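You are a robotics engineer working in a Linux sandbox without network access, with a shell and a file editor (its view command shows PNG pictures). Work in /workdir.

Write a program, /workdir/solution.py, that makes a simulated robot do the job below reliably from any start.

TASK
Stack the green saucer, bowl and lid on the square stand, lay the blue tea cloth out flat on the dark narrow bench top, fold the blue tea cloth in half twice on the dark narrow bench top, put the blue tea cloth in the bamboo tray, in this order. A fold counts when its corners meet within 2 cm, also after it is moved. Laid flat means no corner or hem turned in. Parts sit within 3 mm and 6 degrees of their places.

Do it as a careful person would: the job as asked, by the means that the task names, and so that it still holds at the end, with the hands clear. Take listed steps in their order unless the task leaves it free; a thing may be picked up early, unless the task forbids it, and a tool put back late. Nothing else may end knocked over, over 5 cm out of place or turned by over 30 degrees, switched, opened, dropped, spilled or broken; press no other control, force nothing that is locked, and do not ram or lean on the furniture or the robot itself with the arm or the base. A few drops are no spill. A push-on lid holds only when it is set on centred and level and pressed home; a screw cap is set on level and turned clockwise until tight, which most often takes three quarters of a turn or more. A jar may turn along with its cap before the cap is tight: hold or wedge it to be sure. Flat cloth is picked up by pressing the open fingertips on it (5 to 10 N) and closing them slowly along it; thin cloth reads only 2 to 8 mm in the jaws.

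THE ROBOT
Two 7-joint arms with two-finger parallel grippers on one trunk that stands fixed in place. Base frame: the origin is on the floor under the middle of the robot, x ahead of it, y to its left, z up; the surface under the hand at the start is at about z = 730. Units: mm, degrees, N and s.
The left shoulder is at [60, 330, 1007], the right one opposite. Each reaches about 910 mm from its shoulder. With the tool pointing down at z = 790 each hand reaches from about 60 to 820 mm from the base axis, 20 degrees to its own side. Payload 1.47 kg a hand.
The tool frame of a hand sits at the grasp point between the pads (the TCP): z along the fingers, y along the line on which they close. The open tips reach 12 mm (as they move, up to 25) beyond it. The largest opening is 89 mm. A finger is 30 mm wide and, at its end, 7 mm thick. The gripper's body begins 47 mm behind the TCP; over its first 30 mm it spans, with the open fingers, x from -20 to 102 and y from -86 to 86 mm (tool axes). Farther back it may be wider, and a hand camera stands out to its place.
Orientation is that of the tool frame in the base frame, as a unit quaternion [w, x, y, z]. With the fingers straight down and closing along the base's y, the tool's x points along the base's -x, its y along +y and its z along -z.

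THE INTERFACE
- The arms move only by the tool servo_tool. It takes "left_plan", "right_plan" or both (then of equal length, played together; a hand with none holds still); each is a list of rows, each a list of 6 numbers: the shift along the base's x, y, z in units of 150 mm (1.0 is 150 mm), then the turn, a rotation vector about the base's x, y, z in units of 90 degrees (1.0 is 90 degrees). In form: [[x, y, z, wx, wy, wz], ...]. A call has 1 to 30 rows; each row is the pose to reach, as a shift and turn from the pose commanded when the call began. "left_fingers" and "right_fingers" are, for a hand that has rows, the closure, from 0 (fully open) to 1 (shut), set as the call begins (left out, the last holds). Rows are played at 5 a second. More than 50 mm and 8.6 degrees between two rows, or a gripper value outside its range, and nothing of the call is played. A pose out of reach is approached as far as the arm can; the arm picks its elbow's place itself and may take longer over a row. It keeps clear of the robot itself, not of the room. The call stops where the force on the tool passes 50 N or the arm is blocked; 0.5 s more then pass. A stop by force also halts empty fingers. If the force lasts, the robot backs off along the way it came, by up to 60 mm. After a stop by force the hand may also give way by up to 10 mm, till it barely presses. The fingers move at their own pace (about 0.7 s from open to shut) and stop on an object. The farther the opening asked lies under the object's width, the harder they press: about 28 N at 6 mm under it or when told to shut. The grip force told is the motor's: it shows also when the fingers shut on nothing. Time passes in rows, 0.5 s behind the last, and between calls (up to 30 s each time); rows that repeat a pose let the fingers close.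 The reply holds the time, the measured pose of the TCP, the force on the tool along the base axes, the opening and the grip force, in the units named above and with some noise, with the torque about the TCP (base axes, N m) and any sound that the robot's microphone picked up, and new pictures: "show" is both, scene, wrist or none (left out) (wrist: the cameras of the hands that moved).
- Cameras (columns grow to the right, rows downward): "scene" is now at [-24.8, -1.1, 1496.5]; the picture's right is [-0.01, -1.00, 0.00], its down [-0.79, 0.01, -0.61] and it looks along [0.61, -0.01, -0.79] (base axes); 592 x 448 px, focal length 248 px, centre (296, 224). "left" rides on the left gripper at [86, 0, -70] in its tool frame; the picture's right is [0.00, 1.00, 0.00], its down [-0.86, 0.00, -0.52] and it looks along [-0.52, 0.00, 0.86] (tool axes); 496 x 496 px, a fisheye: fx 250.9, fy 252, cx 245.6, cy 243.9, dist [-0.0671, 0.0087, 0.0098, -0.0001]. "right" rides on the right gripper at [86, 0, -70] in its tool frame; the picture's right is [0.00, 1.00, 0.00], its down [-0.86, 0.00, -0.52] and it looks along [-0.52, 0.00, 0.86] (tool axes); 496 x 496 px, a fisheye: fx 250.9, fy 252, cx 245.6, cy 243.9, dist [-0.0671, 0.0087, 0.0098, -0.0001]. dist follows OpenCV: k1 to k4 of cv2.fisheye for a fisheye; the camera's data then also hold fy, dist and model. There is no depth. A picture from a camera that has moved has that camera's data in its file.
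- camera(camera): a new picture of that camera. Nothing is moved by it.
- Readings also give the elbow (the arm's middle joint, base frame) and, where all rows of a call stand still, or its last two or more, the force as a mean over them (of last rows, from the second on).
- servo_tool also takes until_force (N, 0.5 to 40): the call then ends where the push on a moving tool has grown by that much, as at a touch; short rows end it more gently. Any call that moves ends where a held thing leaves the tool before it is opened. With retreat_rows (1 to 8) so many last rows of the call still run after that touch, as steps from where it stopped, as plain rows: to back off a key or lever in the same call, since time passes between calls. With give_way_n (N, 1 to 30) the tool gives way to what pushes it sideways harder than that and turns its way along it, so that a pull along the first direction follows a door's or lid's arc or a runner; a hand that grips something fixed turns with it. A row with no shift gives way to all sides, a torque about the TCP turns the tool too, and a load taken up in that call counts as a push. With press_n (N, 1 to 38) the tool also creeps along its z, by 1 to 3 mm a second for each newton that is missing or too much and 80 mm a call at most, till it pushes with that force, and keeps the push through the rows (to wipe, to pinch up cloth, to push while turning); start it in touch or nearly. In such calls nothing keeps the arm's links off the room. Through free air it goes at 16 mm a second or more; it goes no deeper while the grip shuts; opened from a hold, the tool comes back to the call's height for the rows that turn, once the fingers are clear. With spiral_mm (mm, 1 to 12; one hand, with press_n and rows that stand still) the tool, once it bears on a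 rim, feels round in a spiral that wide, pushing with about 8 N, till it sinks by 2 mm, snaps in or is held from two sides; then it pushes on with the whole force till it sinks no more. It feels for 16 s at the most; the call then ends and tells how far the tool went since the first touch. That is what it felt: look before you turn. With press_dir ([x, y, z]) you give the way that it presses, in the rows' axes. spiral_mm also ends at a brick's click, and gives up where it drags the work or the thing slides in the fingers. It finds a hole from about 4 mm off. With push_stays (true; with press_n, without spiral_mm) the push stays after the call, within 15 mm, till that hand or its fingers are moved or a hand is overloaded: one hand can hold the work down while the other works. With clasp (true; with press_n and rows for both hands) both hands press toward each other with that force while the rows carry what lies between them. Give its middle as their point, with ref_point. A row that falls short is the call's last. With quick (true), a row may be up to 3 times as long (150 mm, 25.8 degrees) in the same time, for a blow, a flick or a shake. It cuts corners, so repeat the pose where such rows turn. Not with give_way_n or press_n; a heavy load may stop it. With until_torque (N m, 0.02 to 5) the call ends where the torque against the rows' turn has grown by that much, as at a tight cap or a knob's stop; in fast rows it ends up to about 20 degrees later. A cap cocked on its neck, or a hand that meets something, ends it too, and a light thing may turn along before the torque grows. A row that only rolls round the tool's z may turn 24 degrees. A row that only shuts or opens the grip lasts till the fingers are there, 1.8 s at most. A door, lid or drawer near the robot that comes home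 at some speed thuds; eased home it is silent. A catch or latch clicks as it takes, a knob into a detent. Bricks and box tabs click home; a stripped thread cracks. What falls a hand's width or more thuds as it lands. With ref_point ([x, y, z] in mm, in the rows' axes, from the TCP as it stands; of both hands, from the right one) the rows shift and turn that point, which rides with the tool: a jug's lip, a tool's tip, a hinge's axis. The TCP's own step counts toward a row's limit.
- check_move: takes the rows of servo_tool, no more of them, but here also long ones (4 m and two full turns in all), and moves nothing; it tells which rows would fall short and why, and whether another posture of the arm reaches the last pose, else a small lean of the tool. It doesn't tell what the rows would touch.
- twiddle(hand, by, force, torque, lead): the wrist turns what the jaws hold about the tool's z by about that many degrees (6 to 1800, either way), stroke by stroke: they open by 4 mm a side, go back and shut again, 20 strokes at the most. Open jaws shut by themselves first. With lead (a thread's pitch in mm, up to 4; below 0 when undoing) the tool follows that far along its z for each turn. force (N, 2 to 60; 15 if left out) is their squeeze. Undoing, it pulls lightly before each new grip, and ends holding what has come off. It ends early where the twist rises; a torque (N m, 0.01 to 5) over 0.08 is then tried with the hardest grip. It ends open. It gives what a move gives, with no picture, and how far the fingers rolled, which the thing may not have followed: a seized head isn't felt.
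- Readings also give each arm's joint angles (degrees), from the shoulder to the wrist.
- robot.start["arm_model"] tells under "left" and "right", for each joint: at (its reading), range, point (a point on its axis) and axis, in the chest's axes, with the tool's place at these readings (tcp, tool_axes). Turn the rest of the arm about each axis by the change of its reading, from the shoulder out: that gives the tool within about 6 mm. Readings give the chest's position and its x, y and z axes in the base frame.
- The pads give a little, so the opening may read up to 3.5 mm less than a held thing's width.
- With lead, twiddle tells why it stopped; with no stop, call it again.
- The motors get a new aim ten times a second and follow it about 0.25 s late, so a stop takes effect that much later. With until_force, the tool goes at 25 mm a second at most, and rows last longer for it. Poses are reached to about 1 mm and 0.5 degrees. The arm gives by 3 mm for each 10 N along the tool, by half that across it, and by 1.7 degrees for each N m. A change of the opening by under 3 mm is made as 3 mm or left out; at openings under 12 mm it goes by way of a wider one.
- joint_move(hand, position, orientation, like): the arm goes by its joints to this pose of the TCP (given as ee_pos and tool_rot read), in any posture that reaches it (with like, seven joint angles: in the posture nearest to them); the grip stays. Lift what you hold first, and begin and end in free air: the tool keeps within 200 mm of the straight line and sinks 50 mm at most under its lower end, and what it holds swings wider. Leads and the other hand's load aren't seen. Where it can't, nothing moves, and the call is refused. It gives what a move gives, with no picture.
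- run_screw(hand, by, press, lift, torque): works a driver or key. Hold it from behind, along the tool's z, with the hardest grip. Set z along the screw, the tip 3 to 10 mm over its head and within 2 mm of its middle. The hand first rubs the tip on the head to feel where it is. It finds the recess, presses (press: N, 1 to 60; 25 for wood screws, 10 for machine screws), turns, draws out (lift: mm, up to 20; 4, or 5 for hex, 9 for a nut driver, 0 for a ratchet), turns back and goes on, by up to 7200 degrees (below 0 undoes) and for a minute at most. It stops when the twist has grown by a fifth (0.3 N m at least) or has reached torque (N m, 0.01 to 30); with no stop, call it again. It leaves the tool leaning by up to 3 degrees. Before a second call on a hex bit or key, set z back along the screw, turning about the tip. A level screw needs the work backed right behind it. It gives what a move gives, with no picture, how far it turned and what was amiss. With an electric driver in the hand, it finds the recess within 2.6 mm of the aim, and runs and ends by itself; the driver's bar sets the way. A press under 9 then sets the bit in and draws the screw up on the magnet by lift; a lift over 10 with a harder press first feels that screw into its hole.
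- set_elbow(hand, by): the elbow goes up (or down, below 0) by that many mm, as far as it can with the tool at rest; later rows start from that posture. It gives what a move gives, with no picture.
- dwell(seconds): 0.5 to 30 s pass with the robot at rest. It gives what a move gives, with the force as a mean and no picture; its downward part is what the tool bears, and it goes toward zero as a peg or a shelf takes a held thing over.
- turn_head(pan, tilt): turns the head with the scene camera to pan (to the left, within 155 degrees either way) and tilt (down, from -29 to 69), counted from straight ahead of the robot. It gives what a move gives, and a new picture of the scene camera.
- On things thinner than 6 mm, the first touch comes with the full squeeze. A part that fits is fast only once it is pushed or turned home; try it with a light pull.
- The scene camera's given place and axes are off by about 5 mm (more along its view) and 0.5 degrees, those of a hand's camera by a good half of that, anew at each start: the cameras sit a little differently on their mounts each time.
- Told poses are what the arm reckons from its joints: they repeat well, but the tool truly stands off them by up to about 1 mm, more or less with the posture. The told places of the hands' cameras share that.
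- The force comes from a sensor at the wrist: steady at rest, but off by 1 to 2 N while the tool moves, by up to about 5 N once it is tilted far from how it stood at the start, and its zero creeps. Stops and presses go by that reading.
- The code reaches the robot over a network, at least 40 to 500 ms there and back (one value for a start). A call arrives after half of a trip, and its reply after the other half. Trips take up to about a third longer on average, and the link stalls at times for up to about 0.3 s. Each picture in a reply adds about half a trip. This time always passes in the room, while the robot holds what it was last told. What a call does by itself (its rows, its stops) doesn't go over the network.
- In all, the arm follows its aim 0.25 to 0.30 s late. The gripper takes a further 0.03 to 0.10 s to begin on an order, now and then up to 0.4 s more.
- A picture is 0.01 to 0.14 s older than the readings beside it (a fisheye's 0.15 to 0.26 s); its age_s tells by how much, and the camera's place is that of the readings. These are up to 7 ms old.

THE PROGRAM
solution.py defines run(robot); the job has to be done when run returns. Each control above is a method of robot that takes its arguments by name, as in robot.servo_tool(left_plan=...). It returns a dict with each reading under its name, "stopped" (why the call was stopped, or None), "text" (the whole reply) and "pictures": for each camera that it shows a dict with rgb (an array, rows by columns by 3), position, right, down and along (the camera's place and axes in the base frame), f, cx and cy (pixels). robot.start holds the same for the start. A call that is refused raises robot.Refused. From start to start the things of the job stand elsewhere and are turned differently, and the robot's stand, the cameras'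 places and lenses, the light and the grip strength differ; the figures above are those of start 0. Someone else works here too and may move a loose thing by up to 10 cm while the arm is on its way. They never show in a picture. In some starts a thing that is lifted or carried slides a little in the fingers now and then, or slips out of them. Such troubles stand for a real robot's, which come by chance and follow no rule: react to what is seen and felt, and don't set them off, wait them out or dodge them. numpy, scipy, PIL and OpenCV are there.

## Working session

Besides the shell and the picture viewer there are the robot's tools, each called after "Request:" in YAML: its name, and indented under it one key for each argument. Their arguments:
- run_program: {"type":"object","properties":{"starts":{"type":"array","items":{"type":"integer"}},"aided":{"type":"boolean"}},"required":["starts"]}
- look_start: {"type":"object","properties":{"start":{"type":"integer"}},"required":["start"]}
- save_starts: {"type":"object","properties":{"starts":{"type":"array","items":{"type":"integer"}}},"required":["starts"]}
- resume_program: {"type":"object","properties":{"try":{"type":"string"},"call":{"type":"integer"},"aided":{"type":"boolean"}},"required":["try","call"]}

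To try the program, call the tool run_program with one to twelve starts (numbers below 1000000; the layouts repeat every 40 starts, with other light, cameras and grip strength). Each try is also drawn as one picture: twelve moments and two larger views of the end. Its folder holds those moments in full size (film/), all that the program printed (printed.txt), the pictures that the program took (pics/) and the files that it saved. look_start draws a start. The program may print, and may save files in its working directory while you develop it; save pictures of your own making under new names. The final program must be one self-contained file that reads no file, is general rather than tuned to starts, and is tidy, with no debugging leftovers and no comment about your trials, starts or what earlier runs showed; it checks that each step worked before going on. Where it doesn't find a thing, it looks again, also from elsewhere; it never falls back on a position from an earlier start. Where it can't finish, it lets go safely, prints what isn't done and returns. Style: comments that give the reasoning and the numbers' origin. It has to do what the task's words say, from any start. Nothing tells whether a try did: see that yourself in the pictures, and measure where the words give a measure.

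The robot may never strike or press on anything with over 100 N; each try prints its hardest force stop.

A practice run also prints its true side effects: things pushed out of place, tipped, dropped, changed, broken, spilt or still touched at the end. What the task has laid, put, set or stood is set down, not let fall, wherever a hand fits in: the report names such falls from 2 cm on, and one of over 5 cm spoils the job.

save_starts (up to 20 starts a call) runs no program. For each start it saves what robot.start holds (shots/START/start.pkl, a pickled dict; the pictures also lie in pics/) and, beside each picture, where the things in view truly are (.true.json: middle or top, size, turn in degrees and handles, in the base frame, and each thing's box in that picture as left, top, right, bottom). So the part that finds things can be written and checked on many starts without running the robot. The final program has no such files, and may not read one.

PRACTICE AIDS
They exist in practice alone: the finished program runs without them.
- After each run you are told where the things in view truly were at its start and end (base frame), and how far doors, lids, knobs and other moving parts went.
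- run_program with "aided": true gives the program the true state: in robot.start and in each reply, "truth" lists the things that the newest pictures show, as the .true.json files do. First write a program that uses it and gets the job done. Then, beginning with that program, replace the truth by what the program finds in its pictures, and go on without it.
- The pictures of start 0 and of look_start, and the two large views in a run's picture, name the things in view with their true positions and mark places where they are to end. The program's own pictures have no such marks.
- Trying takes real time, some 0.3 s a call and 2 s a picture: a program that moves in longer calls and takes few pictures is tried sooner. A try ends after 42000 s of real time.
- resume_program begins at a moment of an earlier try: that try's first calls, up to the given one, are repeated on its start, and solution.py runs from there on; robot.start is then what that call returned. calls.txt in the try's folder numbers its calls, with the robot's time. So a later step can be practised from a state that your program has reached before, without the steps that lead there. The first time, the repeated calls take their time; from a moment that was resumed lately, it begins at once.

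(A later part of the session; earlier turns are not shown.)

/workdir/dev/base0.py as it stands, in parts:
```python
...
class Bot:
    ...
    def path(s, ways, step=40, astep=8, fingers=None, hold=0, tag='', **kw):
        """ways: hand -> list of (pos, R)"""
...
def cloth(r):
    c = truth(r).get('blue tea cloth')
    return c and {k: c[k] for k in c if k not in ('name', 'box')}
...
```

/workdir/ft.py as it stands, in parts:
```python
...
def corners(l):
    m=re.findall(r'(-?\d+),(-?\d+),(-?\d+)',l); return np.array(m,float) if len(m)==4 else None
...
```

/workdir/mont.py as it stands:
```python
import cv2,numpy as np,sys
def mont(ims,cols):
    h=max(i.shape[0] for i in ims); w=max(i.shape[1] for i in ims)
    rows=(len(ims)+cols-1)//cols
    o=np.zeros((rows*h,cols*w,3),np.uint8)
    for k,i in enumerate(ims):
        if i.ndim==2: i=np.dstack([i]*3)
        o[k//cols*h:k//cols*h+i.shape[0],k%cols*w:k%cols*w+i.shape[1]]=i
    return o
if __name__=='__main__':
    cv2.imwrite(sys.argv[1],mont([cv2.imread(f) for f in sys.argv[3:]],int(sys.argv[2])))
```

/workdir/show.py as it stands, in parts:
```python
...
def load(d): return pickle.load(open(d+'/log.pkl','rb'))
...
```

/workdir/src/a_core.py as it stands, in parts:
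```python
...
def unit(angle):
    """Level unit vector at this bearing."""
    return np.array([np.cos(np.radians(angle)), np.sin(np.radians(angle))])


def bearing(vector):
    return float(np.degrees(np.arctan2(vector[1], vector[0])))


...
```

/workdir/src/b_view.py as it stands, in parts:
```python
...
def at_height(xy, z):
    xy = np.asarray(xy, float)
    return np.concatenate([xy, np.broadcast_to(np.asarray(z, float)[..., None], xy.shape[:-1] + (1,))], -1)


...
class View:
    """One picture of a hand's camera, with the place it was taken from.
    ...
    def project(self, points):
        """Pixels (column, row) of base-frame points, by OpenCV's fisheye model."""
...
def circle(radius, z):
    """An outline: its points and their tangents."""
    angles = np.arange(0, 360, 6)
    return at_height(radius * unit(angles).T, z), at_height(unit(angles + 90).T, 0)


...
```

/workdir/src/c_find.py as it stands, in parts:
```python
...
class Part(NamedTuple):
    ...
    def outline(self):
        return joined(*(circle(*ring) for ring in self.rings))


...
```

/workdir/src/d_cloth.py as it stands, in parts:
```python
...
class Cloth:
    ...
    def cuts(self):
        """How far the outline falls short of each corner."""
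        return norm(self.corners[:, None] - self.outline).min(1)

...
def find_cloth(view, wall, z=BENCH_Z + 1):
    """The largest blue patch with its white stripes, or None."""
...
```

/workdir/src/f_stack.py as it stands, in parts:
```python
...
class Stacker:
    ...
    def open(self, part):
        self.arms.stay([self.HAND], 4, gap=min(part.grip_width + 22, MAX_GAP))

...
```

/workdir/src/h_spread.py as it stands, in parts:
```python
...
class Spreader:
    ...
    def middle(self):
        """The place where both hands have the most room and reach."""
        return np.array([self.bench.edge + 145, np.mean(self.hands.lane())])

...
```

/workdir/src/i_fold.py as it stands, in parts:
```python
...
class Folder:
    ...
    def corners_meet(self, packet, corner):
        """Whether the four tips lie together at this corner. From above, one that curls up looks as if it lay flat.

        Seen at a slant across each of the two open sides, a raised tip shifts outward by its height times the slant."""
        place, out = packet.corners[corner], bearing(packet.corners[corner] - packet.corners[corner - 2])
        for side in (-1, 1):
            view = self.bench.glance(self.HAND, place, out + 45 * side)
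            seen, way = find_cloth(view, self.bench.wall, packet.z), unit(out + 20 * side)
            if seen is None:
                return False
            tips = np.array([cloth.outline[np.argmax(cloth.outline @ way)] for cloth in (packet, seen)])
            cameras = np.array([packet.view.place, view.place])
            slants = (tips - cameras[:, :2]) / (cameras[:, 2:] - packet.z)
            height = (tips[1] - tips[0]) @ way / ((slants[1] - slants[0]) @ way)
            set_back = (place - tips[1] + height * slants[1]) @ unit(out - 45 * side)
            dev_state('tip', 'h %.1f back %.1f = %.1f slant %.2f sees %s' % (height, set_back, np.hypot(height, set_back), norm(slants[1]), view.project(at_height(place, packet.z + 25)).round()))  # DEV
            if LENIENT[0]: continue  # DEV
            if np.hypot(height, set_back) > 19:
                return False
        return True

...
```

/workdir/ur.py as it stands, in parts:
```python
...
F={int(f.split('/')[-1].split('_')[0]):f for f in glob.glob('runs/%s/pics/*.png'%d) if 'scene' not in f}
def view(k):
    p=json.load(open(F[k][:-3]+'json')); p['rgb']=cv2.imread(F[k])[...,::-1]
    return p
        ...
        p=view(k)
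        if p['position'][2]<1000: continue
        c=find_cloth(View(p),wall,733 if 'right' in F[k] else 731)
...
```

```bash
cd /workdir && (timeout 400 python3 ur.py 102_start9027 947 20 9999 > u27.txt 2>&1 &) ; timeout 400 python3 ur.py 102_start9006 847 20 9999 > u06.txt 2>&1; sleep 2; wc -l u06.txt u27.txt; head -110 u06.txt
```

```text
  273 u06.txt
  224 u27.txt
  497 total
21 l [646.  96.] d 98 159 w 68 61 dd 4 dent 11.8 yaw -8  
34 l [647.  96.] d 98 160 w 69 62 dd 6 dent 11.6 yaw -8  
102 l [660.  50.] d 162 194 w 114 113 dd 20 dent 23.8 yaw -46  
112 l [562.  29.] d 182 251 w 113 231 dd 188 dent 84.9 yaw -28  
128 l [557.  17.] d 209 167 w 204 261 dd 27 dent 40.5 yaw 12  
160 l [613.  -3.] d 226 248 w 292 255 dd 25 dent 24.3 yaw 11  
169 l [566.  15.] d 248 284 w 282 265 dd 2 dent 18.1 yaw 7  
183 l [578.  29.] d 247 265 w 280 272 dd 5 dent 14.9 yaw 1  
196 l [601.  43.] d 246 269 w 278 275 dd 0 dent 15.8 yaw -4  
209 l [627.  55.] d 245 269 w 278 276 dd 0 dent 15.2 yaw -10  
218 l [560.  21.] d 247 287 w 282 271 dd 7 dent 15.2 yaw -0  
244 l [563.  20.] d 248 289 w 285 270 dd 37 dent 14.7 yaw -7  
258 l [574.  19.] d 281 278 w 281 273 dd 5 dent 13.8 yaw -7  
271 l [573.  18.] d 280 279 w 283 276 dd 0 dent 12.4 yaw -6  
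284 l [573.  19.] d 279 279 w 282 278 dd 2 dent 12.1 yaw -7  
298 l [573.  18.] d 279 279 w 283 278 dd 2 dent 6.9 yaw -7 F 
300 l [571.  19.] d 279 278 w 283 278 dd 2 dent 5.9 yaw -7 F 
302 l [577.  18.] d 282 282 w 282 280 dd 1 dent 11.4 yaw -7  
319 r [518.  18.] d 141 141 w 281 274 dd 1 dent 7.1 yaw 0 H 
330 r [534.  11.] d 267 265 w 142 139 dd 0 dent 4.1 yaw -0 H 
355 r [599.   7.] d 141 144 w 144 140 dd 1 dent 4.1 yaw 1 PQ 
362 l [603.   9.] d 142 146 w 146 141 dd 0 dent 3.6 yaw 1 PQ 
374 l [549.  54.] d 195 335 w 208 170 dd 95 dent 29.7 yaw 3  
399 l [596.  31.] d 161 214 w 312 250 dd 109 dent 40.5 yaw -21  
425 l [557.   8.] d 205 139 w 294 284 dd 121 dent 28.1 yaw 29  
433 l [562.  39.] d 282 287 w 142 202 dd 127 dent 26.0 yaw 3  
457 l [571.  27.] d 256 265 w 285 277 dd 7 dent 11.9 yaw -6  
472 l [582.  26.] d 281 279 w 285 277 dd 0 dent 11.3 yaw -6  
484 l [582.  26.] d 280 279 w 284 279 dd 2 dent 10.3 yaw -6  
498 l [577.  19.] d 277 271 w 279 280 dd 23 dent 11.2 yaw -5  
522 l [543.  36.] d 226 284 w 287 278 dd 54 dent 14.9 yaw -3  
536 l [584.  58.] d 230 264 w 286 275 dd 43 dent 18.8 yaw -16  
559 l [562.  49.] d 332 127 w 167 156 dd 33 dent 45.2 yaw -9  
584 l [601.   9.] d 131 276 w 239 164 dd 65 dent 29.3 yaw -42  
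595 l [569.   3.] d 161 240 w 270 143 dd 54 dent 34.5 yaw -38  
622 l [564.  36.] d 266 285 w 266 202 dd 44 dent 15.2 yaw -9  
647 l [550.  31.] d 273 280 w 274 272 dd 14 dent 12.8 yaw -6  
661 l [571.  38.] d 281 272 w 277 274 dd 29 dent 12.9 yaw -9  
673 l [583.  41.] d 281 271 w 277 275 dd 29 dent 13.2 yaw -11  
681 l [557.  20.] d 265 241 w 212 247 dd 86 dent 17.7 yaw -48  
706 l [559.   7.] d 283 251 w 280 282 dd 30 dent 14.2 yaw 10  
718 l [560.   7.] d 286 254 w 283 277 dd 38 dent 13.9 yaw 11  
730 l [561.   8.] d 287 255 w 282 277 dd 38 dent 13.4 yaw 10  
741 l [561.   9.] d 282 259 w 273 288 dd 26 dent 13.1 yaw 7  
766 l [551.  30.] d 289 260 w 277 280 dd 7 dent 10.5 yaw -9  
779 l [561.  35.] d 286 268 w 278 281 dd 6 dent 11.0 yaw -12  
791 l [578.  40.] d 286 267 w 279 282 dd 6 dent 14.5 yaw -15  
800 l [548.  20.] d 279 275 w 251 278 dd 15 dent 10.5 yaw -7  
824 l [551.  19.] d 280 276 w 279 278 dd 2 dent 15.0 yaw -3  
837 l [562.  23.] d 283 270 w 279 283 dd 3 dent 14.2 yaw -5  
849 l [567.  26.] d 283 269 w 279 284 dd 4 dent 14.0 yaw -6  
875 l [551.  53.] d 298 237 w 264 286 dd 31 dent 20.4 yaw -17  
877 l [551.  58.] d 299 238 w 274 281 dd 45 dent 25.1 yaw -19  
901 l [555.  58.] d 264 287 w 291 267 dd 22 dent 9.5 yaw -6  
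909 l [552.  29.] d 254 296 w 257 258 dd 19 dent 8.3 yaw -3  
934 l [570.  12.] d 286 256 w 277 273 dd 24 dent 14.1 yaw 3  
946 l [569.  12.] d 286 257 w 279 271 dd 29 dent 14.2 yaw 3  
957 l [569.  12.] d 285 257 w 276 276 dd 24 dent 13.5 yaw 3  
969 l [569.  13.] d 285 257 w 277 275 dd 26 dent 13.8 yaw 3  
980 l [569.  12.] d 285 257 w 275 277 dd 24 dent 13.5 yaw 3  
1004 l [556.  21.] d 266 267 w 285 269 dd 11 dent 14.7 yaw -2  
1017 l [563.  22.] d 278 263 w 283 273 dd 4 dent 14.5 yaw -2  
1028 l [564.  22.] d 277 264 w 283 274 dd 4 dent 14.4 yaw -2  
1039 l [566.  23.] d 277 263 w 283 276 dd 4 dent 14.7 yaw -2  
1063 l [565.  18.] d 278 260 w 280 279 dd 6 dent 15.0 yaw 1  
1075 l [566.  18.] d 279 258 w 281 281 dd 9 dent 14.8 yaw 1  
1086 l [567.  18.] d 280 258 w 282 282 dd 8 dent 14.5 yaw 1  
1110 l [573.  24.] d 272 280 w 284 271 dd 3 dent 12.4 yaw -6  
1123 l [573.  25.] d 276 278 w 282 276 dd 5 dent 11.3 yaw -6  
1134 l [583.  13.] d 278 278 w 282 278 dd 2 dent 11.2 yaw -5  
1145 l [583.  14.] d 279 279 w 283 278 dd 0 dent 11.6 yaw -5  
1159 l [603.  -8.] d 279 277 w 280 279 dd 11 dent 9.9 yaw -5  
1171 l [607.  -6.] d 282 276 w 279 283 dd 8 dent 10.8 yaw -5  
1186 l [606.  -6.] d 282 276 w 279 282 dd 8 dent 6.6 yaw -5 F 
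1212 l [548.  30.] d 278 287 w 280 264 dd 14 dent 10.3 yaw -3  
1223 l [567.  32.] d 284 277 w 279 273 dd 3 dent 8.4 yaw -4 F 
1225 l [565.  33.] d 284 274 w 278 272 dd 4 dent 9.7 yaw -4  
1227 l [570.  32.] d 285 281 w 278 274 dd 1 dent 8.0 yaw -4 F 
1245 r [516.  18.] d 143 140 w 281 272 dd 2 dent 6.7 yaw -0 H 
1256 r [534.   9.] d 266 267 w 142 139 dd 2 dent 3.6 yaw 1 H 
1279 r [607.  10.] d 142 148 w 142 145 dd 3 dent 8.0 yaw 3 PQ 
1286 l [611.  11.] d 144 150 w 144 147 dd 3 dent 8.4 yaw 3 PQ 
1294 l [549.  19.] d 145 149 w 145 148 dd 0 dent 8.8 yaw 3 PQ 
1306 l [555.  16.] d 290 238 w 108 102 dd 48 dent 16.4 yaw -5  
1329 l [613.  13.] d 122 198 w 222 271 dd 152 dent 43.6 yaw -31  
1337 l [548.  20.] d 119 196 w 222 263 dd 142 dent 39.3 yaw -32  
1362 l [634.  40.] d 87 194 w 226 228 dd 109 dent 30.8 yaw -44  
1371 l [554.  19.] d 90 190 w 226 222 dd 100 dent 30.2 yaw -41  
1383 l [559.  30.] d 115 192 w 221 229 dd 111 dent 25.9 yaw -43  
1391 l [568.  35.] d 200 229 w 185 133 dd 106 dent 17.6 yaw -31  
1406 l [596.  16.] d 209 129 w 239 236 dd 37 dent 21.3 yaw 22  
1432 l [618.  23.] d 256 276 w 279 612 dd 162 dent 310.1 yaw -39  
1440 l [549.  18.] d 246 23 w 252 282 dd 57 dent 36.3 yaw 28  
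1455 l [555.  11.] d 239 26 w 239 271 dd 57 dent 39.7 yaw 23  
1468 l [560.  15.] d 238 22 w 255 293 dd 66 dent 39.3 yaw 24  
1482 l [581.  16.] d 195 62 w 274 301 dd 114 dent 52.2 yaw 30  
1508 l [608.  14.] d 147 178 w 149 303 dd 22 dent 23.1 yaw -11  
1520 l [603.  13.] d 171 182 w 123 326 dd 13 dent 31.1 yaw -5  
1534 r [606. -86.] d 95 79 w 129 59 dd 62 dent 13.8 yaw 18  
1538 l [606.  11.] d 147 176 w 147 308 dd 26 dent 21.8 yaw -14  
1546 l [552.  19.] d 150 171 w 150 283 dd 15 dent 20.8 yaw -9  
1561 l [554.  17.] d 178 178 w 125 320 dd 2 dent 31.0 yaw -2  
1585 l [607.  15.] d 163 181 w 153 276 dd 32 dent 22.1 yaw -7  
1593 l [565.  24.] d 261 155 w 169 180 dd 26 dent 18.9 yaw 10  
1605 l [576.  20.] d 137 256 w 190 310 dd 98 dent 35.9 yaw 2  
1631 l [572.  12.] d 243 275 w 221 261 dd 1 dent 19.3 yaw -5  
1656 l [575.  25.] d 253 285 w 280 255 dd 3 dent 17.7 yaw -4  
1664 l [572.  22.] d 253 216 w 187 269 dd 59 dent 20.9 yaw -52  
1691 l [559.  12.] d 277 281 w 278 282 dd 12 dent 11.8 yaw 5  
1704 l [566.  16.] d 281 276 w 280 284 dd 6 dent 12.0 yaw 2  
```

```bash
cd /workdir && echo 9006; grep ' r ' u06.txt; echo 9027; grep ' r ' u27.txt; cat > gl.py <<'E'
# gl.py run wall packet_pic_numbers: redo corners_meet on saved pictures
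import sys
sys.argv,nums=sys.argv[:3],list(map(int,sys.argv[3:]))
from ur import *
ims=[]
for k in nums:
    packet=find_cloth(View(view(k)),wall,733); corner=1 if packet.middle[1]>-140 else 2
    if corner==2: packet=find_cloth(View(view(k)),wall,736)
    gl=[j for j in sorted(F) if k<j<k+12 and 'right' in F[j] and view(j)['position'][2]<900][:2]
    place, out = packet.corners[corner], bearing(packet.corners[corner] - packet.corners[corner - 2])
    for j in [k]+gl+[k]*(2-len(gl)):
        v=View(view(j)); c=v.project(at_height(place,packet.z+5)).round().astype(int); h=25 if j==k else 70
        im=cv2.resize(cv2.imread(F[j])[max(c[1]-h,0):c[1]+h,max(c[0]-h,0):c[0]+h],(200,200),interpolation=cv2.INTER_CUBIC); cv2.putText(im,str(j),(4,14),0,.45,(0,255,255),1); ims.append(im)
    for side,j in zip((-1,1),gl):
        v=View(view(j))
        seen, way = find_cloth(v, wall, packet.z), unit(out + 20 * side)
        tips = np.array([cloth.outline[np.argmax(cloth.outline @ way)] for cloth in (packet, seen)])
        cameras = np.array([packet.view.place, v.place])
        slants = (tips - cameras[:, :2]) / (cameras[:, 2:] - packet.z)
        height = (tips[1] - tips[0]) @ way / ((slants[1] - slants[0]) @ way)
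        set_back = (place - tips[1] + height * slants[1]) @ unit(out - 45 * side)
        print(k,j,'h %.1f back %.1f = %.1f'%(height,set_back,np.hypot(height,set_back)))
cv2.imwrite('v/a.png',mont(ims,6))
E
python3 gl.py 102_start9006 847 $(grep ' r .*Q' u06.txt | cut -d' ' -f1)
```

```text
9006
319 r [518.  18.] d 141 141 w 281 274 dd 1 dent 7.1 yaw 0 H 
330 r [534.  11.] d 267 265 w 142 139 dd 0 dent 4.1 yaw -0 H 
355 r [599.   7.] d 141 144 w 144 140 dd 1 dent 4.1 yaw 1 PQ 
1245 r [516.  18.] d 143 140 w 281 272 dd 2 dent 6.7 yaw -0 H 
1256 r [534.   9.] d 266 267 w 142 139 dd 2 dent 3.6 yaw 1 H 
1279 r [607.  10.] d 142 148 w 142 145 dd 3 dent 8.0 yaw 3 PQ 
1534 r [606. -86.] d 95 79 w 129 59 dd 62 dent 13.8 yaw 18  
1777 r [520.  18.] d 141 141 w 283 278 dd 1 dent 6.4 yaw 0 H 
1788 r [536.   6.] d 272 260 w 141 139 dd 7 dent 4.8 yaw -4 H 
1797 r [535.   6.] d 268 264 w 140 139 dd 2 dent 5.2 yaw -1 H 
1820 r [601.   3.] d 146 145 w 146 138 dd 0 dent 4.1 yaw -1 PQ 
1827 r [596. -57.] d 151 116 w 30 35 dd 12 dent 6.4 yaw -0  
1839 r [466.   8.] d 121 131 w 144 142 dd 4 dent 2.7 yaw 3 P 
1852 r [464.  10.] d 122 124 w 143 142 dd 0 dent 3.3 yaw 0 P 
1881 r [ 602. -267.] d 145 138 w 147 154 dd 0 dent 14.5 yaw 1  
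1884 r [ 599. -271.] d 144 140 w 144 154 dd 3 dent 16.1 yaw 2  
1887 r [ 602. -267.] d 145 137 w 148 153 dd 1 dent 14.0 yaw 1 P 
2010 r [520.  17.] d 141 140 w 284 277 dd 1 dent 5.6 yaw 1 H 
2021 r [536.   7.] d 273 262 w 141 139 dd 8 dent 3.7 yaw -4 H 
2031 r [535.   7.] d 269 265 w 140 139 dd 2 dent 3.6 yaw -1 H 
2054 r [602.   3.] d 145 147 w 147 139 dd 1 dent 3.7 yaw -1 PQ 
2131 r [569. -74.] d 228 57 w 90 142 dd 83 dent 6.5 yaw -1  
2229 r [517.  17.] d 142 141 w 279 274 dd 2 dent 7.3 yaw 1 H 
2241 r [534.   9.] d 268 263 w 143 139 dd 1 dent 3.9 yaw -1 H 
2264 r [605.   6.] d 143 149 w 146 139 dd 2 dent 8.6 yaw -1 PQ 
2271 r [599. -57.] d 145 125 w 24 24 dd 2 dent 4.4 yaw 0  
2282 r [466.   9.] d 122 130 w 143 142 dd 0 dent 3.4 yaw 2 P 
2296 r [464.   8.] d 122 126 w 143 142 dd 2 dent 3.4 yaw 0 P 
2325 r [ 604. -258.] d 145 139 w 142 150 dd 2 dent 14.2 yaw 2  
2328 r [ 600. -264.] d 146 140 w 142 146 dd 5 dent 12.6 yaw 3 P 
2331 r [ 604. -257.] d 146 140 w 143 150 dd 3 dent 14.1 yaw 2  
2634 r [517.  17.] d 140 142 w 278 275 dd 1 dent 7.4 yaw 1 H 
2646 r [535.   9.] d 269 262 w 141 140 dd 3 dent 4.0 yaw -2 H 
2669 r [597.   6.] d 144 144 w 147 138 dd 1 dent 4.6 yaw -2 PQ 
2676 r [591. -56.] d 155 116 w 28 32 dd 12 dent 8.9 yaw -1  
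2686 r [475.  32.] d 151 124 w 151 142 dd 20 dent 11.8 yaw -14 P 
2698 r [475.  32.] d 151 124 w 151 141 dd 21 dent 12.6 yaw -14 P 
2711 r [476.  32.] d 151 125 w 152 141 dd 20 dent 12.6 yaw -14 P 
2723 r [476.  32.] d 152 125 w 151 141 dd 20 dent 13.0 yaw -14 P 
2736 r [476.  32.] d 152 124 w 152 141 dd 20 dent 12.7 yaw -14 P 
2749 r [476.  32.] d 151 124 w 151 141 dd 20 dent 12.4 yaw -14 P 
2761 r [476.  32.] d 151 125 w 151 142 dd 20 dent 12.5 yaw -14 P 
2773 r [476.  32.] d 152 124 w 151 141 dd 20 dent 12.2 yaw -14 P 
2785 r [476.  32.] d 151 124 w 151 141 dd 21 dent 12.6 yaw -14 P 
2959 r [518.  18.] d 141 142 w 282 274 dd 0 dent 7.2 yaw 0 H 
2970 r [535.  10.] d 270 260 w 140 140 dd 5 dent 4.4 yaw -3 H 
2978 r [535.  10.] d 270 260 w 140 140 dd 5 dent 3.8 yaw -3 H 
2986 r [535.  10.] d 271 261 w 140 140 dd 5 dent 4.1 yaw -3 H 
2994 r [535.  10.] d 270 260 w 140 140 dd 5 dent 3.8 yaw -3 H 
3002 r [535.  10.] d 270 260 w 140 140 dd 5 dent 3.9 yaw -3 H 
3010 r [535.  10.] d 270 260 w 140 140 dd 5 dent 3.7 yaw -3 H 
3019 r [535.  10.] d 270 260 w 140 140 dd 6 dent 4.1 yaw -3 H 
3028 r [535.  10.] d 270 261 w 140 140 dd 6 dent 4.0 yaw -3 H 
3036 r [535.  10.] d 270 260 w 140 140 dd 5 dent 3.7 yaw -3 H 
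3637 r [518.  20.] d 139 142 w 283 274 dd 1 dent 7.7 yaw -0 H 
3646 r [523.  27.] d 141 140 w 282 264 dd 6 dent 9.6 yaw 3 H 
3655 r [525.  28.] d 141 141 w 281 255 dd 2 dent 12.0 yaw 5 H 
3664 r [524.  24.] d 140 140 w 276 252 dd 1 dent 14.8 yaw 11  
9027
497 r [643. -94.] d 220 99 w 147 279 dd 12 dent 85.5 yaw -26  
752 r [669. -95.] d 326 159 w 153 391 dd 93 dent 128.2 yaw -15  
822 r [651.  -6.] d 276 249 w 277 284 dd 1 dent 10.5 yaw -0  
1101 r [659. -99.] d 246 283 w 127 88 dd 54 dent 25.8 yaw 0  
1461 r [612.  -2.] d 142 142 w 285 278 dd 5 dent 9.5 yaw 1 H 
1470 r [635. -13.] d 276 247 w 144 144 dd 18 dent 6.5 yaw -10 H 
1478 r [635. -11.] d 270 264 w 141 144 dd 2 dent 7.2 yaw -1 H 
1501 r [698.  -9.] d 140 155 w 148 146 dd 1 dent 11.1 yaw -1 P 
2473 r [661. -84.] d 237 162 w 98 92 dd 47 dent 14.0 yaw -1  
355 358 h 11.6 back 10.6 = 15.7
1279 1282 h 0.7 back 30.5 = 30.5
1820 1823 h 11.3 back 12.9 = 17.2
1820 1825 h 10.1 back 2.8 = 10.5
2054 2057 h 15.0 back 17.7 = 23.3
2264 2267 h 11.2 back 14.2 = 18.1
2264 2269 h 11.9 back 7.2 = 13.9
2669 2672 h 4.8 back 17.8 = 18.4
2669 2674 h 4.3 back 9.9 = 10.8
```

View /workdir/v/a.png

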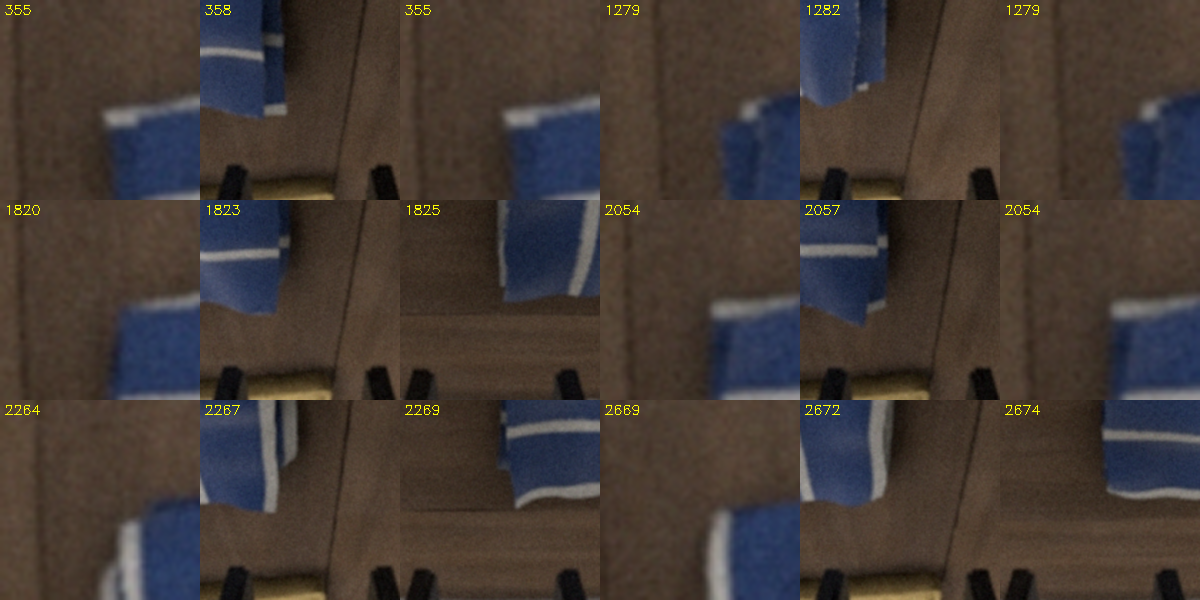

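```bash
cd /workdir && cat src/z_log.py | head -70; ls -S -l runs/*/log.pkl | head -8
```

```text
# ================= development only =================
import pickle, time as _time
LOG = []
def truth(rep):
    t = rep.get('truth') or []
    if isinstance(t, dict): t = t.get('things', t)
    return {x['name']: x for x in t}
TRUE = {}
class Spy:
    def __init__(s, robot):
        s._r = robot; s.start = robot.start; s.Refused = robot.Refused; s.n = 0; s.state = dict(robot.start)
        TRUE.update(truth(robot.start))
    def __getattr__(s, name):
        f = getattr(s._r, name)
        def g(**kw):
            if BEN[0] is not None: STATES[s.n]=snapshot(BEN[0])
            rep = f(**kw); s.n += 1
            s.state.update({k: v for k, v in rep.items() if k != 'pictures'})
            TRUE.update(truth(rep))
            bad = [l for l in rep.get('text', '').split('\n') if 'out of reach' in l]
            if name != 'check_move' and (rep.get('stopped') or bad) and 'as was asked' not in str(rep.get('stopped')): dprint('   [%d] %s' % (s.n, str(rep.get('stopped') or bad[0])[:170]))
            if rep.get('pictures'):
                LOG.append(dict(n=s.n, tag=TAG[0], pictures={k:dict(p,rgb=cv2.imencode('.jpg',np.asarray(p['rgb']),[1,93])[1].tobytes()) for k,p in rep['pictures'].items()}, truth=truth(rep), state={k: v for k, v in s.state.items() if k.startswith(('left_', 'right_', 'clock'))}))
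            return rep
        return g
TAG = ['']
BEN=[None]; STATES={}
def snapshot(B):
    return dict(wall=B.wall,offset={h:list(v) for h,v in B.offset.items()},stand=B.stand and [list(B.stand.place),B.stand.yaw],tray=B.tray and [list(B.tray.place),B.tray.yaw],at={h:list(v) for h,v in B.arms.at.items()})
def save_log():
    if BEN[0] is not None: STATES[SPY[0].n]=snapshot(BEN[0])
    pickle.dump(LOG, open('log.pkl', 'wb')); pickle.dump(STATES, open('states.pkl','wb'))
NAME={'green saucer':'green saucer','bowl':'brewing bowl','lid':'brewing bowl lid'}
def _tr(part):
    t=TRUE.get(NAME[part.name]); return t and np.array(t['centre'],float)-[0,0,part.height/2]
def dev_pick(part,seen,support):
    t=_tr(part)
    if t is not None and (support<.6 or norm(seen-t)>2.5): dprint('   hover err',np.round(seen-t,1),'%.2f'%support)
def dev_last(part,rise,d,support):
    if support<.5 or norm(d[:2])>4: dprint('   last look',part.name,round(rise),d.round(1),'%.2f'%support)
_ST=[0]
def dev_stand(place,support):
    t=TRUE.get('square brewing stand')
    if t: _ST[0]=place[:2]-t['centre'][:2]
    if support<.35 or norm(np.atleast_1d(_ST[0]))>2: dprint('   stand err',np.round(_ST[0],1),'%.2f'%support)
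def dev_hand(part,foot,tilt,support,yaw,slid):
    t=_tr(part); o=''
    if t is not None:
        e=foot-t; e[:2]-=_ST[0]; o='rel err along %.1f across %.1f z %.1f'%(e[:2]@unit(yaw),e[:2]@unit(yaw+90),e[2])
    dprint('   HAND',part.name,o,'tilt %.1f %.2f'%(tilt,support),'slid',np.round(slid,1))

_DF=[None]
def dprint(*a):
    if _DF[0] is None: _DF[0]=open('dev.txt','w')
    print(*a,file=_DF[0],flush=True)
    if a and str(a[0]).startswith('  !!'): _NB[0]+=1
_NB=[0]; _T0=_time.time(); LIMIT=[2600,6]
def dev_bound():
    if _time.time()-_T0>LIMIT[0] or _NB[0]>LIMIT[1]: raise Failed('dev bound')
np.set_printoptions(precision=1,suppress=True,linewidth=200)
SPY=[None]
def tc(): return TRUE.get('blue tea cloth')
def dev_state(tag,extra=''):
    s=SPY[0].state; c=tc(); o=''
    if c:
        C=np.array(c['own_corners']); o=' '.join('%.0f,%.0f,%.0f'%(p[0],p[1],p[2]-730) for p in C)+' top%.0f op%.2f'%(c['top_z']-730,c['lies_open'])
        D=sorted(norm(C[i]-C[j]) for i in range(4) for j in range(i))
        if D[0]>150: o+=' L '+' '.join('%.0f'%v for v in norm(C-np.roll(C,-1,0)))+' D %.0f %.0f'%(norm(C[0]-C[2]),norm(C[1]-C[3]))
-rw-r--r-- 1 agent agent 40029045 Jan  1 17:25 runs/076_start14/log.pkl
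-rw-r--r-- 1 agent agent 39293453 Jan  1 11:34 runs/068_start5/log.pkl
-rw-r--r-- 1 agent agent 38556454 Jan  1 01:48 runs/030_start3/log.pkl
-rw-r--r-- 1 agent agent 38551623 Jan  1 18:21 runs/080_start43/log.pkl
-rw-r--r-- 1 agent agent 38550744 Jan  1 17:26 runs/076_start21/log.pkl
-rw-r--r-- 1 agent agent 38550117 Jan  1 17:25 runs/076_start5/log.pkl
-rw-r--r-- 1 agent agent 37811647 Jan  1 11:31 runs/068_start45/log.pkl
-rw-r--r-- 1 agent agent 37076405 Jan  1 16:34 runs/074_start1/log.pkl
```

```bash
cd /workdir && awk '{printf "%s\n",$0}' u27.txt | sed -n '3,224p' | cut -c1-70 | awk '{$2="";print}' | sed 's/\[ /[/; s/dent/n/; s/yaw/y/' | paste - - | column -t -s$'\t'
```

```text
bash: column: command not found
```

```bash
cd /workdir && cat > fz.py <<'E'
import pickle,glob,numpy as np,os
fs=sorted(glob.glob('runs/09[2-9]*/log.pkl')+glob.glob('runs/08*/log.pkl'),key=os.path.getsize)
out=[]
for f in fs:
    if os.path.getsize(f)>2.5e7: continue
    try: L=pickle.load(open(f,'rb'))
    except Exception: continue
    if not L: continue
    t=np.array([e['state']['clock'] for e in L]); 
    if t.max()<900: continue
    s=f.split('/')[1]+' T %.0f'%t.max()
    for h in('left','right'):
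        z=np.array([e['state'][h+'_contact_force'][2] for e in L]); hi=np.array([e['state'][h+'_ee_pos'][2]>900 for e in L])
        s+=' | '+' '.join('%.1f'%np.median(z[hi&(t>=a)&(t<a+400)]) for a in range(0,int(t.max()),400) if (hi&(t>=a)&(t<a+400)).any())
    print(s)
E
timeout 200 python3 fz.py; grep -c . u27.txt; sed 's/\. */ /g; s/dent/n/; s/yaw/y/' u27.txt | awk '$1<1470' | sed -n '3,70p' | cut -c1-62
```

```text
092_start6038 T 3867 | 0.6 | 0.4
098_start8005 T 2834 | -0.3 -0.2 | -0.3 -0.4
097_start8005 T 2853 | -0.3 -0.3 | -0.1 -0.3
093_start6038 T 4370 | 0.5 0.2 | 0.3 0.3
099_start406 T 1002 | 0.0 -0.3 -0.3 | 0.0 -0.6 -0.5
082_start35 T 1237 | 0.1 0.4 0.3 0.2 | 0.0 -0.1 0.6 0.6
099_start435 T 951 | -0.2 -0.3 -0.2 | 0.0 0.0 -0.1
086_start326 T 926 | 0.1 0.5 0.4 | 0.0 0.3 -0.1
082_start26 T 1255 | -0.3 -0.5 -0.5 0.0 | 0.1 0.0 0.8 0.7
085_start240 T 1098 | 0.1 0.1 0.1 | 0.1 0.2 -0.1
086_start335 T 1050 | -0.1 -0.3 -0.3 | -0.1 0.0 -0.2
085_start249 T 1213 | 0.2 0.2 0.2 0.1 | -0.2 -0.3 -0.3 0.0
224
102 l [795 32 ] d 131 189 w 212 128 dd 47 n 32 8 y 40  
110 l [682 0 ] d 209 164 w 98 208 dd 6 n 20 3 y -24  
125 l [693 -2 ] d 194 248 w 153 269 dd 3 n 20 6 y -9  
153 l [655 -1 ] d 264 282 w 275 275 dd 2 n 5 2 y -1  
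165 l [666 -1 ] d 279 279 w 271 281 dd 10 n 5 9 y -1 F 
178 l [666 -1 ] d 279 280 w 276 282 dd 3 n 4 3 y -2 F 
180 l [666 -1 ] d 279 280 w 276 282 dd 3 n 4 4 y -2 F 
182 l [668 -1 ] d 280 282 w 275 283 dd 3 n 17 2 y -2  
195 l [668 -5 ] d 269 272 w 271 276 dd 30 n 4 0 y -3  
207 l [671 -2 ] d 277 272 w 273 279 dd 12 n 4 3 y -1 F 
210 l [671 -2 ] d 277 272 w 273 279 dd 13 n 4 1 y -1 F 
212 l [674 -1 ] d 278 273 w 273 279 dd 14 n 14 5 y -0  
225 l [675 -5 ] d 279 279 w 278 281 dd 5 n 2 7 y -1 F 
227 l [674 -5 ] d 278 279 w 278 281 dd 6 n 2 7 y -1 F 
229 l [678 -5 ] d 279 281 w 278 281 dd 6 n 16 9 y -1  
242 l [675 -6 ] d 278 280 w 278 280 dd 6 n 2 2 y -1 F 
257 l [664 -4 ] d 198 270 w 229 248 dd 42 n 14 3 y 38  
271 l [667 -19 ] d 280 234 w 239 268 dd 11 n 9 7 y 14  
297 l [664 -12 ] d 271 242 w 280 280 dd 25 n 7 2 y 5  
309 l [683 -19 ] d 274 246 w 273 282 dd 18 n 7 5 y 9  
323 l [661 -3 ] d 287 249 w 280 277 dd 29 n 8 5 y 2  
337 l [676 -14 ] d 279 248 w 279 281 dd 25 n 9 5 y 9  
351 l [655 1 ] d 224 238 w 231 219 dd 19 n 11 0 y 45  
362 l [656 2 ] d 224 240 w 231 221 dd 16 n 10 7 y 44  
372 l [656 1 ] d 224 242 w 232 222 dd 16 n 10 9 y 44  
397 l [667 -18 ] d 252 209 w 258 229 dd 15 n 15 5 y 4  
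408 l [666 -16 ] d 251 260 w 252 243 dd 16 n 12 7 y -1  
422 l [647 -9 ] d 207 225 w 282 197 dd 15 n 30 1 y -42  
448 l [665 -17 ] d 266 238 w 241 198 dd 48 n 11 9 y 9  
459 l [665 -16 ] d 273 268 w 231 253 dd 28 n 10 4 y 2  
472 l [648 -6 ] d 241 221 w 179 209 dd 70 n 17 7 y 40  
481 l [649 -6 ] d 242 223 w 179 212 dd 68 n 17 2 y 40  
497 r [643 -94 ] d 220 99 w 147 279 dd 12 n 85 5 y -26  
501 l [653 -7 ] d 242 231 w 179 215 dd 64 n 19 2 y 41  
513 l [653 -12 ] d 208 168 w 240 213 dd 74 n 19 2 y -24  
527 l [659 2 ] d 203 214 w 247 267 dd 21 n 11 0 y -5  
551 l [656 1 ] d 257 281 w 280 275 dd 16 n 10 3 y -5  
562 l [677 4 ] d 273 278 w 279 276 dd 3 n 6 6 y -9 F 
564 l [677 4 ] d 274 278 w 280 276 dd 3 n 6 7 y -9 F 
566 l [680 4 ] d 276 282 w 280 276 dd 0 n 21 7 y -9  
579 l [680 -1 ] d 273 276 w 277 276 dd 16 n 4 0 y -10 F 
590 l [683 -1 ] d 275 276 w 278 281 dd 4 n 3 5 y -9 F 
592 l [683 -1 ] d 276 277 w 278 281 dd 5 n 3 3 y -9 F 
594 l [686 2 ] d 280 278 w 279 280 dd 11 n 23 7 y -8  
607 l [688 -7 ] d 267 274 w 272 277 dd 18 n 6 1 y -10  
620 l [657 7 ] d 253 222 w 229 269 dd 12 n 14 5 y 37  
628 l [638 -0 ] d 253 217 w 221 281 dd 19 n 14 9 y 20  
652 l [659 -4 ] d 277 262 w 278 276 dd 24 n 9 2 y 2  
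663 l [662 -4 ] d 276 279 w 278 278 dd 9 n 9 0 y 2 F 
675 l [664 -4 ] d 276 283 w 277 281 dd 0 n 7 5 y 1 F 
677 l [664 -4 ] d 276 283 w 277 281 dd 0 n 7 7 y 1 F 
679 l [668 -3 ] d 280 282 w 277 281 dd 2 n 17 2 y 1  
691 l [668 -8 ] d 277 281 w 277 280 dd 0 n 7 3 y 1 F 
693 l [669 -8 ] d 277 282 w 277 281 dd 0 n 7 6 y 1 F 
695 l [673 -8 ] d 280 282 w 277 282 dd 3 n 16 4 y 1  
707 l [670 -12 ] d 280 278 w 281 278 dd 1 n 7 2 y 1 F 
709 l [670 -12 ] d 280 278 w 281 279 dd 1 n 6 9 y 1 F 
711 l [674 -11 ] d 283 279 w 279 280 dd 4 n 14 9 y 1  
724 l [670 -14 ] d 280 278 w 281 279 dd 2 n 6 8 y 1 F 
737 l [655 2 ] d 251 204 w 258 256 dd 29 n 30 1 y 30  
752 r [669 -95 ] d 326 159 w 153 391 dd 93 n 128 2 y -15  
757 l [656 3 ] d 254 208 w 258 267 dd 34 n 30 7 y 30  
765 l [644 -6 ] d 250 198 w 257 261 dd 57 n 28 7 y 16  
790 l [665 -6 ] d 270 266 w 282 277 dd 0 n 12 7 y 1  
802 l [664 -5 ] d 277 273 w 281 279 dd 3 n 6 5 y 1 F 
804 l [664 -6 ] d 278 275 w 282 281 dd 4 n 6 7 y 1 F 
806 l [667 -5 ] d 279 278 w 281 282 dd 0 n 13 1 y 1  
822 r [651 -6 ] d 276 249 w 277 284 dd 1 n 10 5 y -0  
```

```bash
cd /workdir && cat > hh.py <<'E'
import sys
sys.argv,nums=sys.argv[:3],list(map(int,sys.argv[3:]))
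from ur import *
ims=[]
for k in nums:
    v=View(view(k)); c=find_cloth(v,wall); im=cv2.imread(F[k])
    for q in v.project(at_height(c.outline[::4],c.z)): cv2.circle(im,(int(round(q[0])),int(round(q[1]))),0,(0,0,255),1)
    cv2.putText(im,str(k),(200,14),0,.45,(0,255,255),1); ims.append(cv2.resize(im[:330],None,fx=1.25,fy=1.25,interpolation=cv2.INTER_CUBIC)); print(k,v.place,c.whole,c.cuts().round())
cv2.imwrite('v/a.png',np.vstack([np.hstack(ims[i:i+2]) for i in range(0,len(ims),2)]))
E
python3 hh.py 102_start9027 947 180 182 227 229
```

```text
180 [ 656.1  -51.2 1043.7] True [1. 3. 3. 4.]
182 [ 427.8  -52.5 1042.9] False [ 2. 17.  3.  4.]
227 [ 656.4  -56.  1044.3] True [0. 1. 2. 3.]
229 [ 428.9  -56.9 1043.2] False [ 2. 17.  3.  3.]
```

View /workdir/v/a.png

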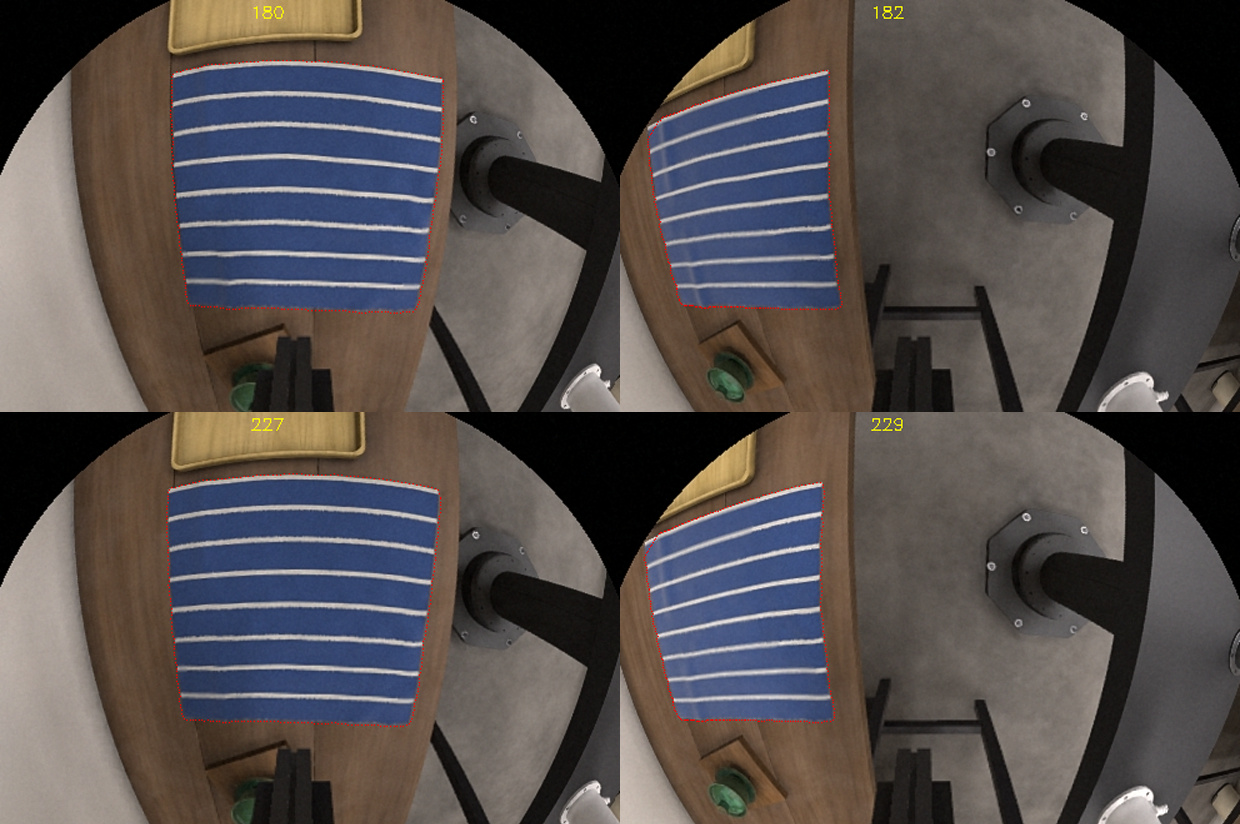

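```bash
cd /workdir && python3 ur.py 102_start9006 847 -v 5 250 169 209 258 298 355 1881 2325 2669 2686 2698 2970 2978 3637 3646 3655 3664 457 484 957 1039; python3 - <<'E'
import glob,json
for f in sorted(glob.glob('/workdir/runs/102_start9006/pics/*.json'),key=lambda f:int(f.split('/')[-1].split('_')[0])):
    k=int(f.split('/')[-1].split('_')[0])
    if k<16 or 2669<=k<=2712 or 2959<=k<=2987 or 3637<=k<=3664: print(f.split('/')[-1],json.load(open(f))['position'])
E
```

```text
000_left.json [322.9, 216.8, 1115.2]
000_scene.json [-23.3, 5.1, 1498.7]
000_right.json [350.5, -155.1, 1125.3]
005_left.json [380.2, 243.4, 1094.9]
007_right.json [620.3, -226.0, 1034.1]
009_right.json [599.2, -208.5, 994.2]
014_right.json [599.8, -302.0, 994.0]
015_right.json [599.8, -302.1, 994.0]
2669_right.json [595.2, -51.1, 1034.4]
2672_right.json [659.1, 63.1, 833.1]
2674_right.json [530.4, -68.3, 827.9]
2676_right.json [602.2, -200.4, 1034.3]
2679_right.json [681.7, 0.2, 831.3]
2686_right.json [452.6, -45.8, 1033.8]
2689_right.json [602.1, -201.5, 1033.8]
2693_right.json [445.5, -54.8, 831.0]
2698_right.json [451.8, -25.1, 1034.1]
2701_right.json [600.4, -200.5, 1034.3]
2705_right.json [445.3, -54.0, 831.5]
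2711_right.json [451.7, -25.3, 1034.9]
2959_right.json [515.0, -35.4, 1033.6]
2962_right.json [603.5, 17.4, 831.3]
2970_right.json [526.0, -45.7, 1034.6]
2973_right.json [520.7, -79.1, 831.4]
2978_right.json [526.1, -47.3, 1034.3]
2981_right.json [519.7, -80.2, 831.1]
2986_right.json [526.7, -47.4, 1034.5]
3637_right.json [514.8, -35.8, 1034.2]
3640_right.json [601.8, 18.7, 831.1]
3646_right.json [526.7, -46.2, 1034.8]
3649_right.json [603.6, 34.2, 831.5]
3655_right.json [526.7, -45.6, 1034.3]
3658_right.json [604.0, 39.7, 831.1]
3664_right.json [525.6, -46.5, 1034.2]
```

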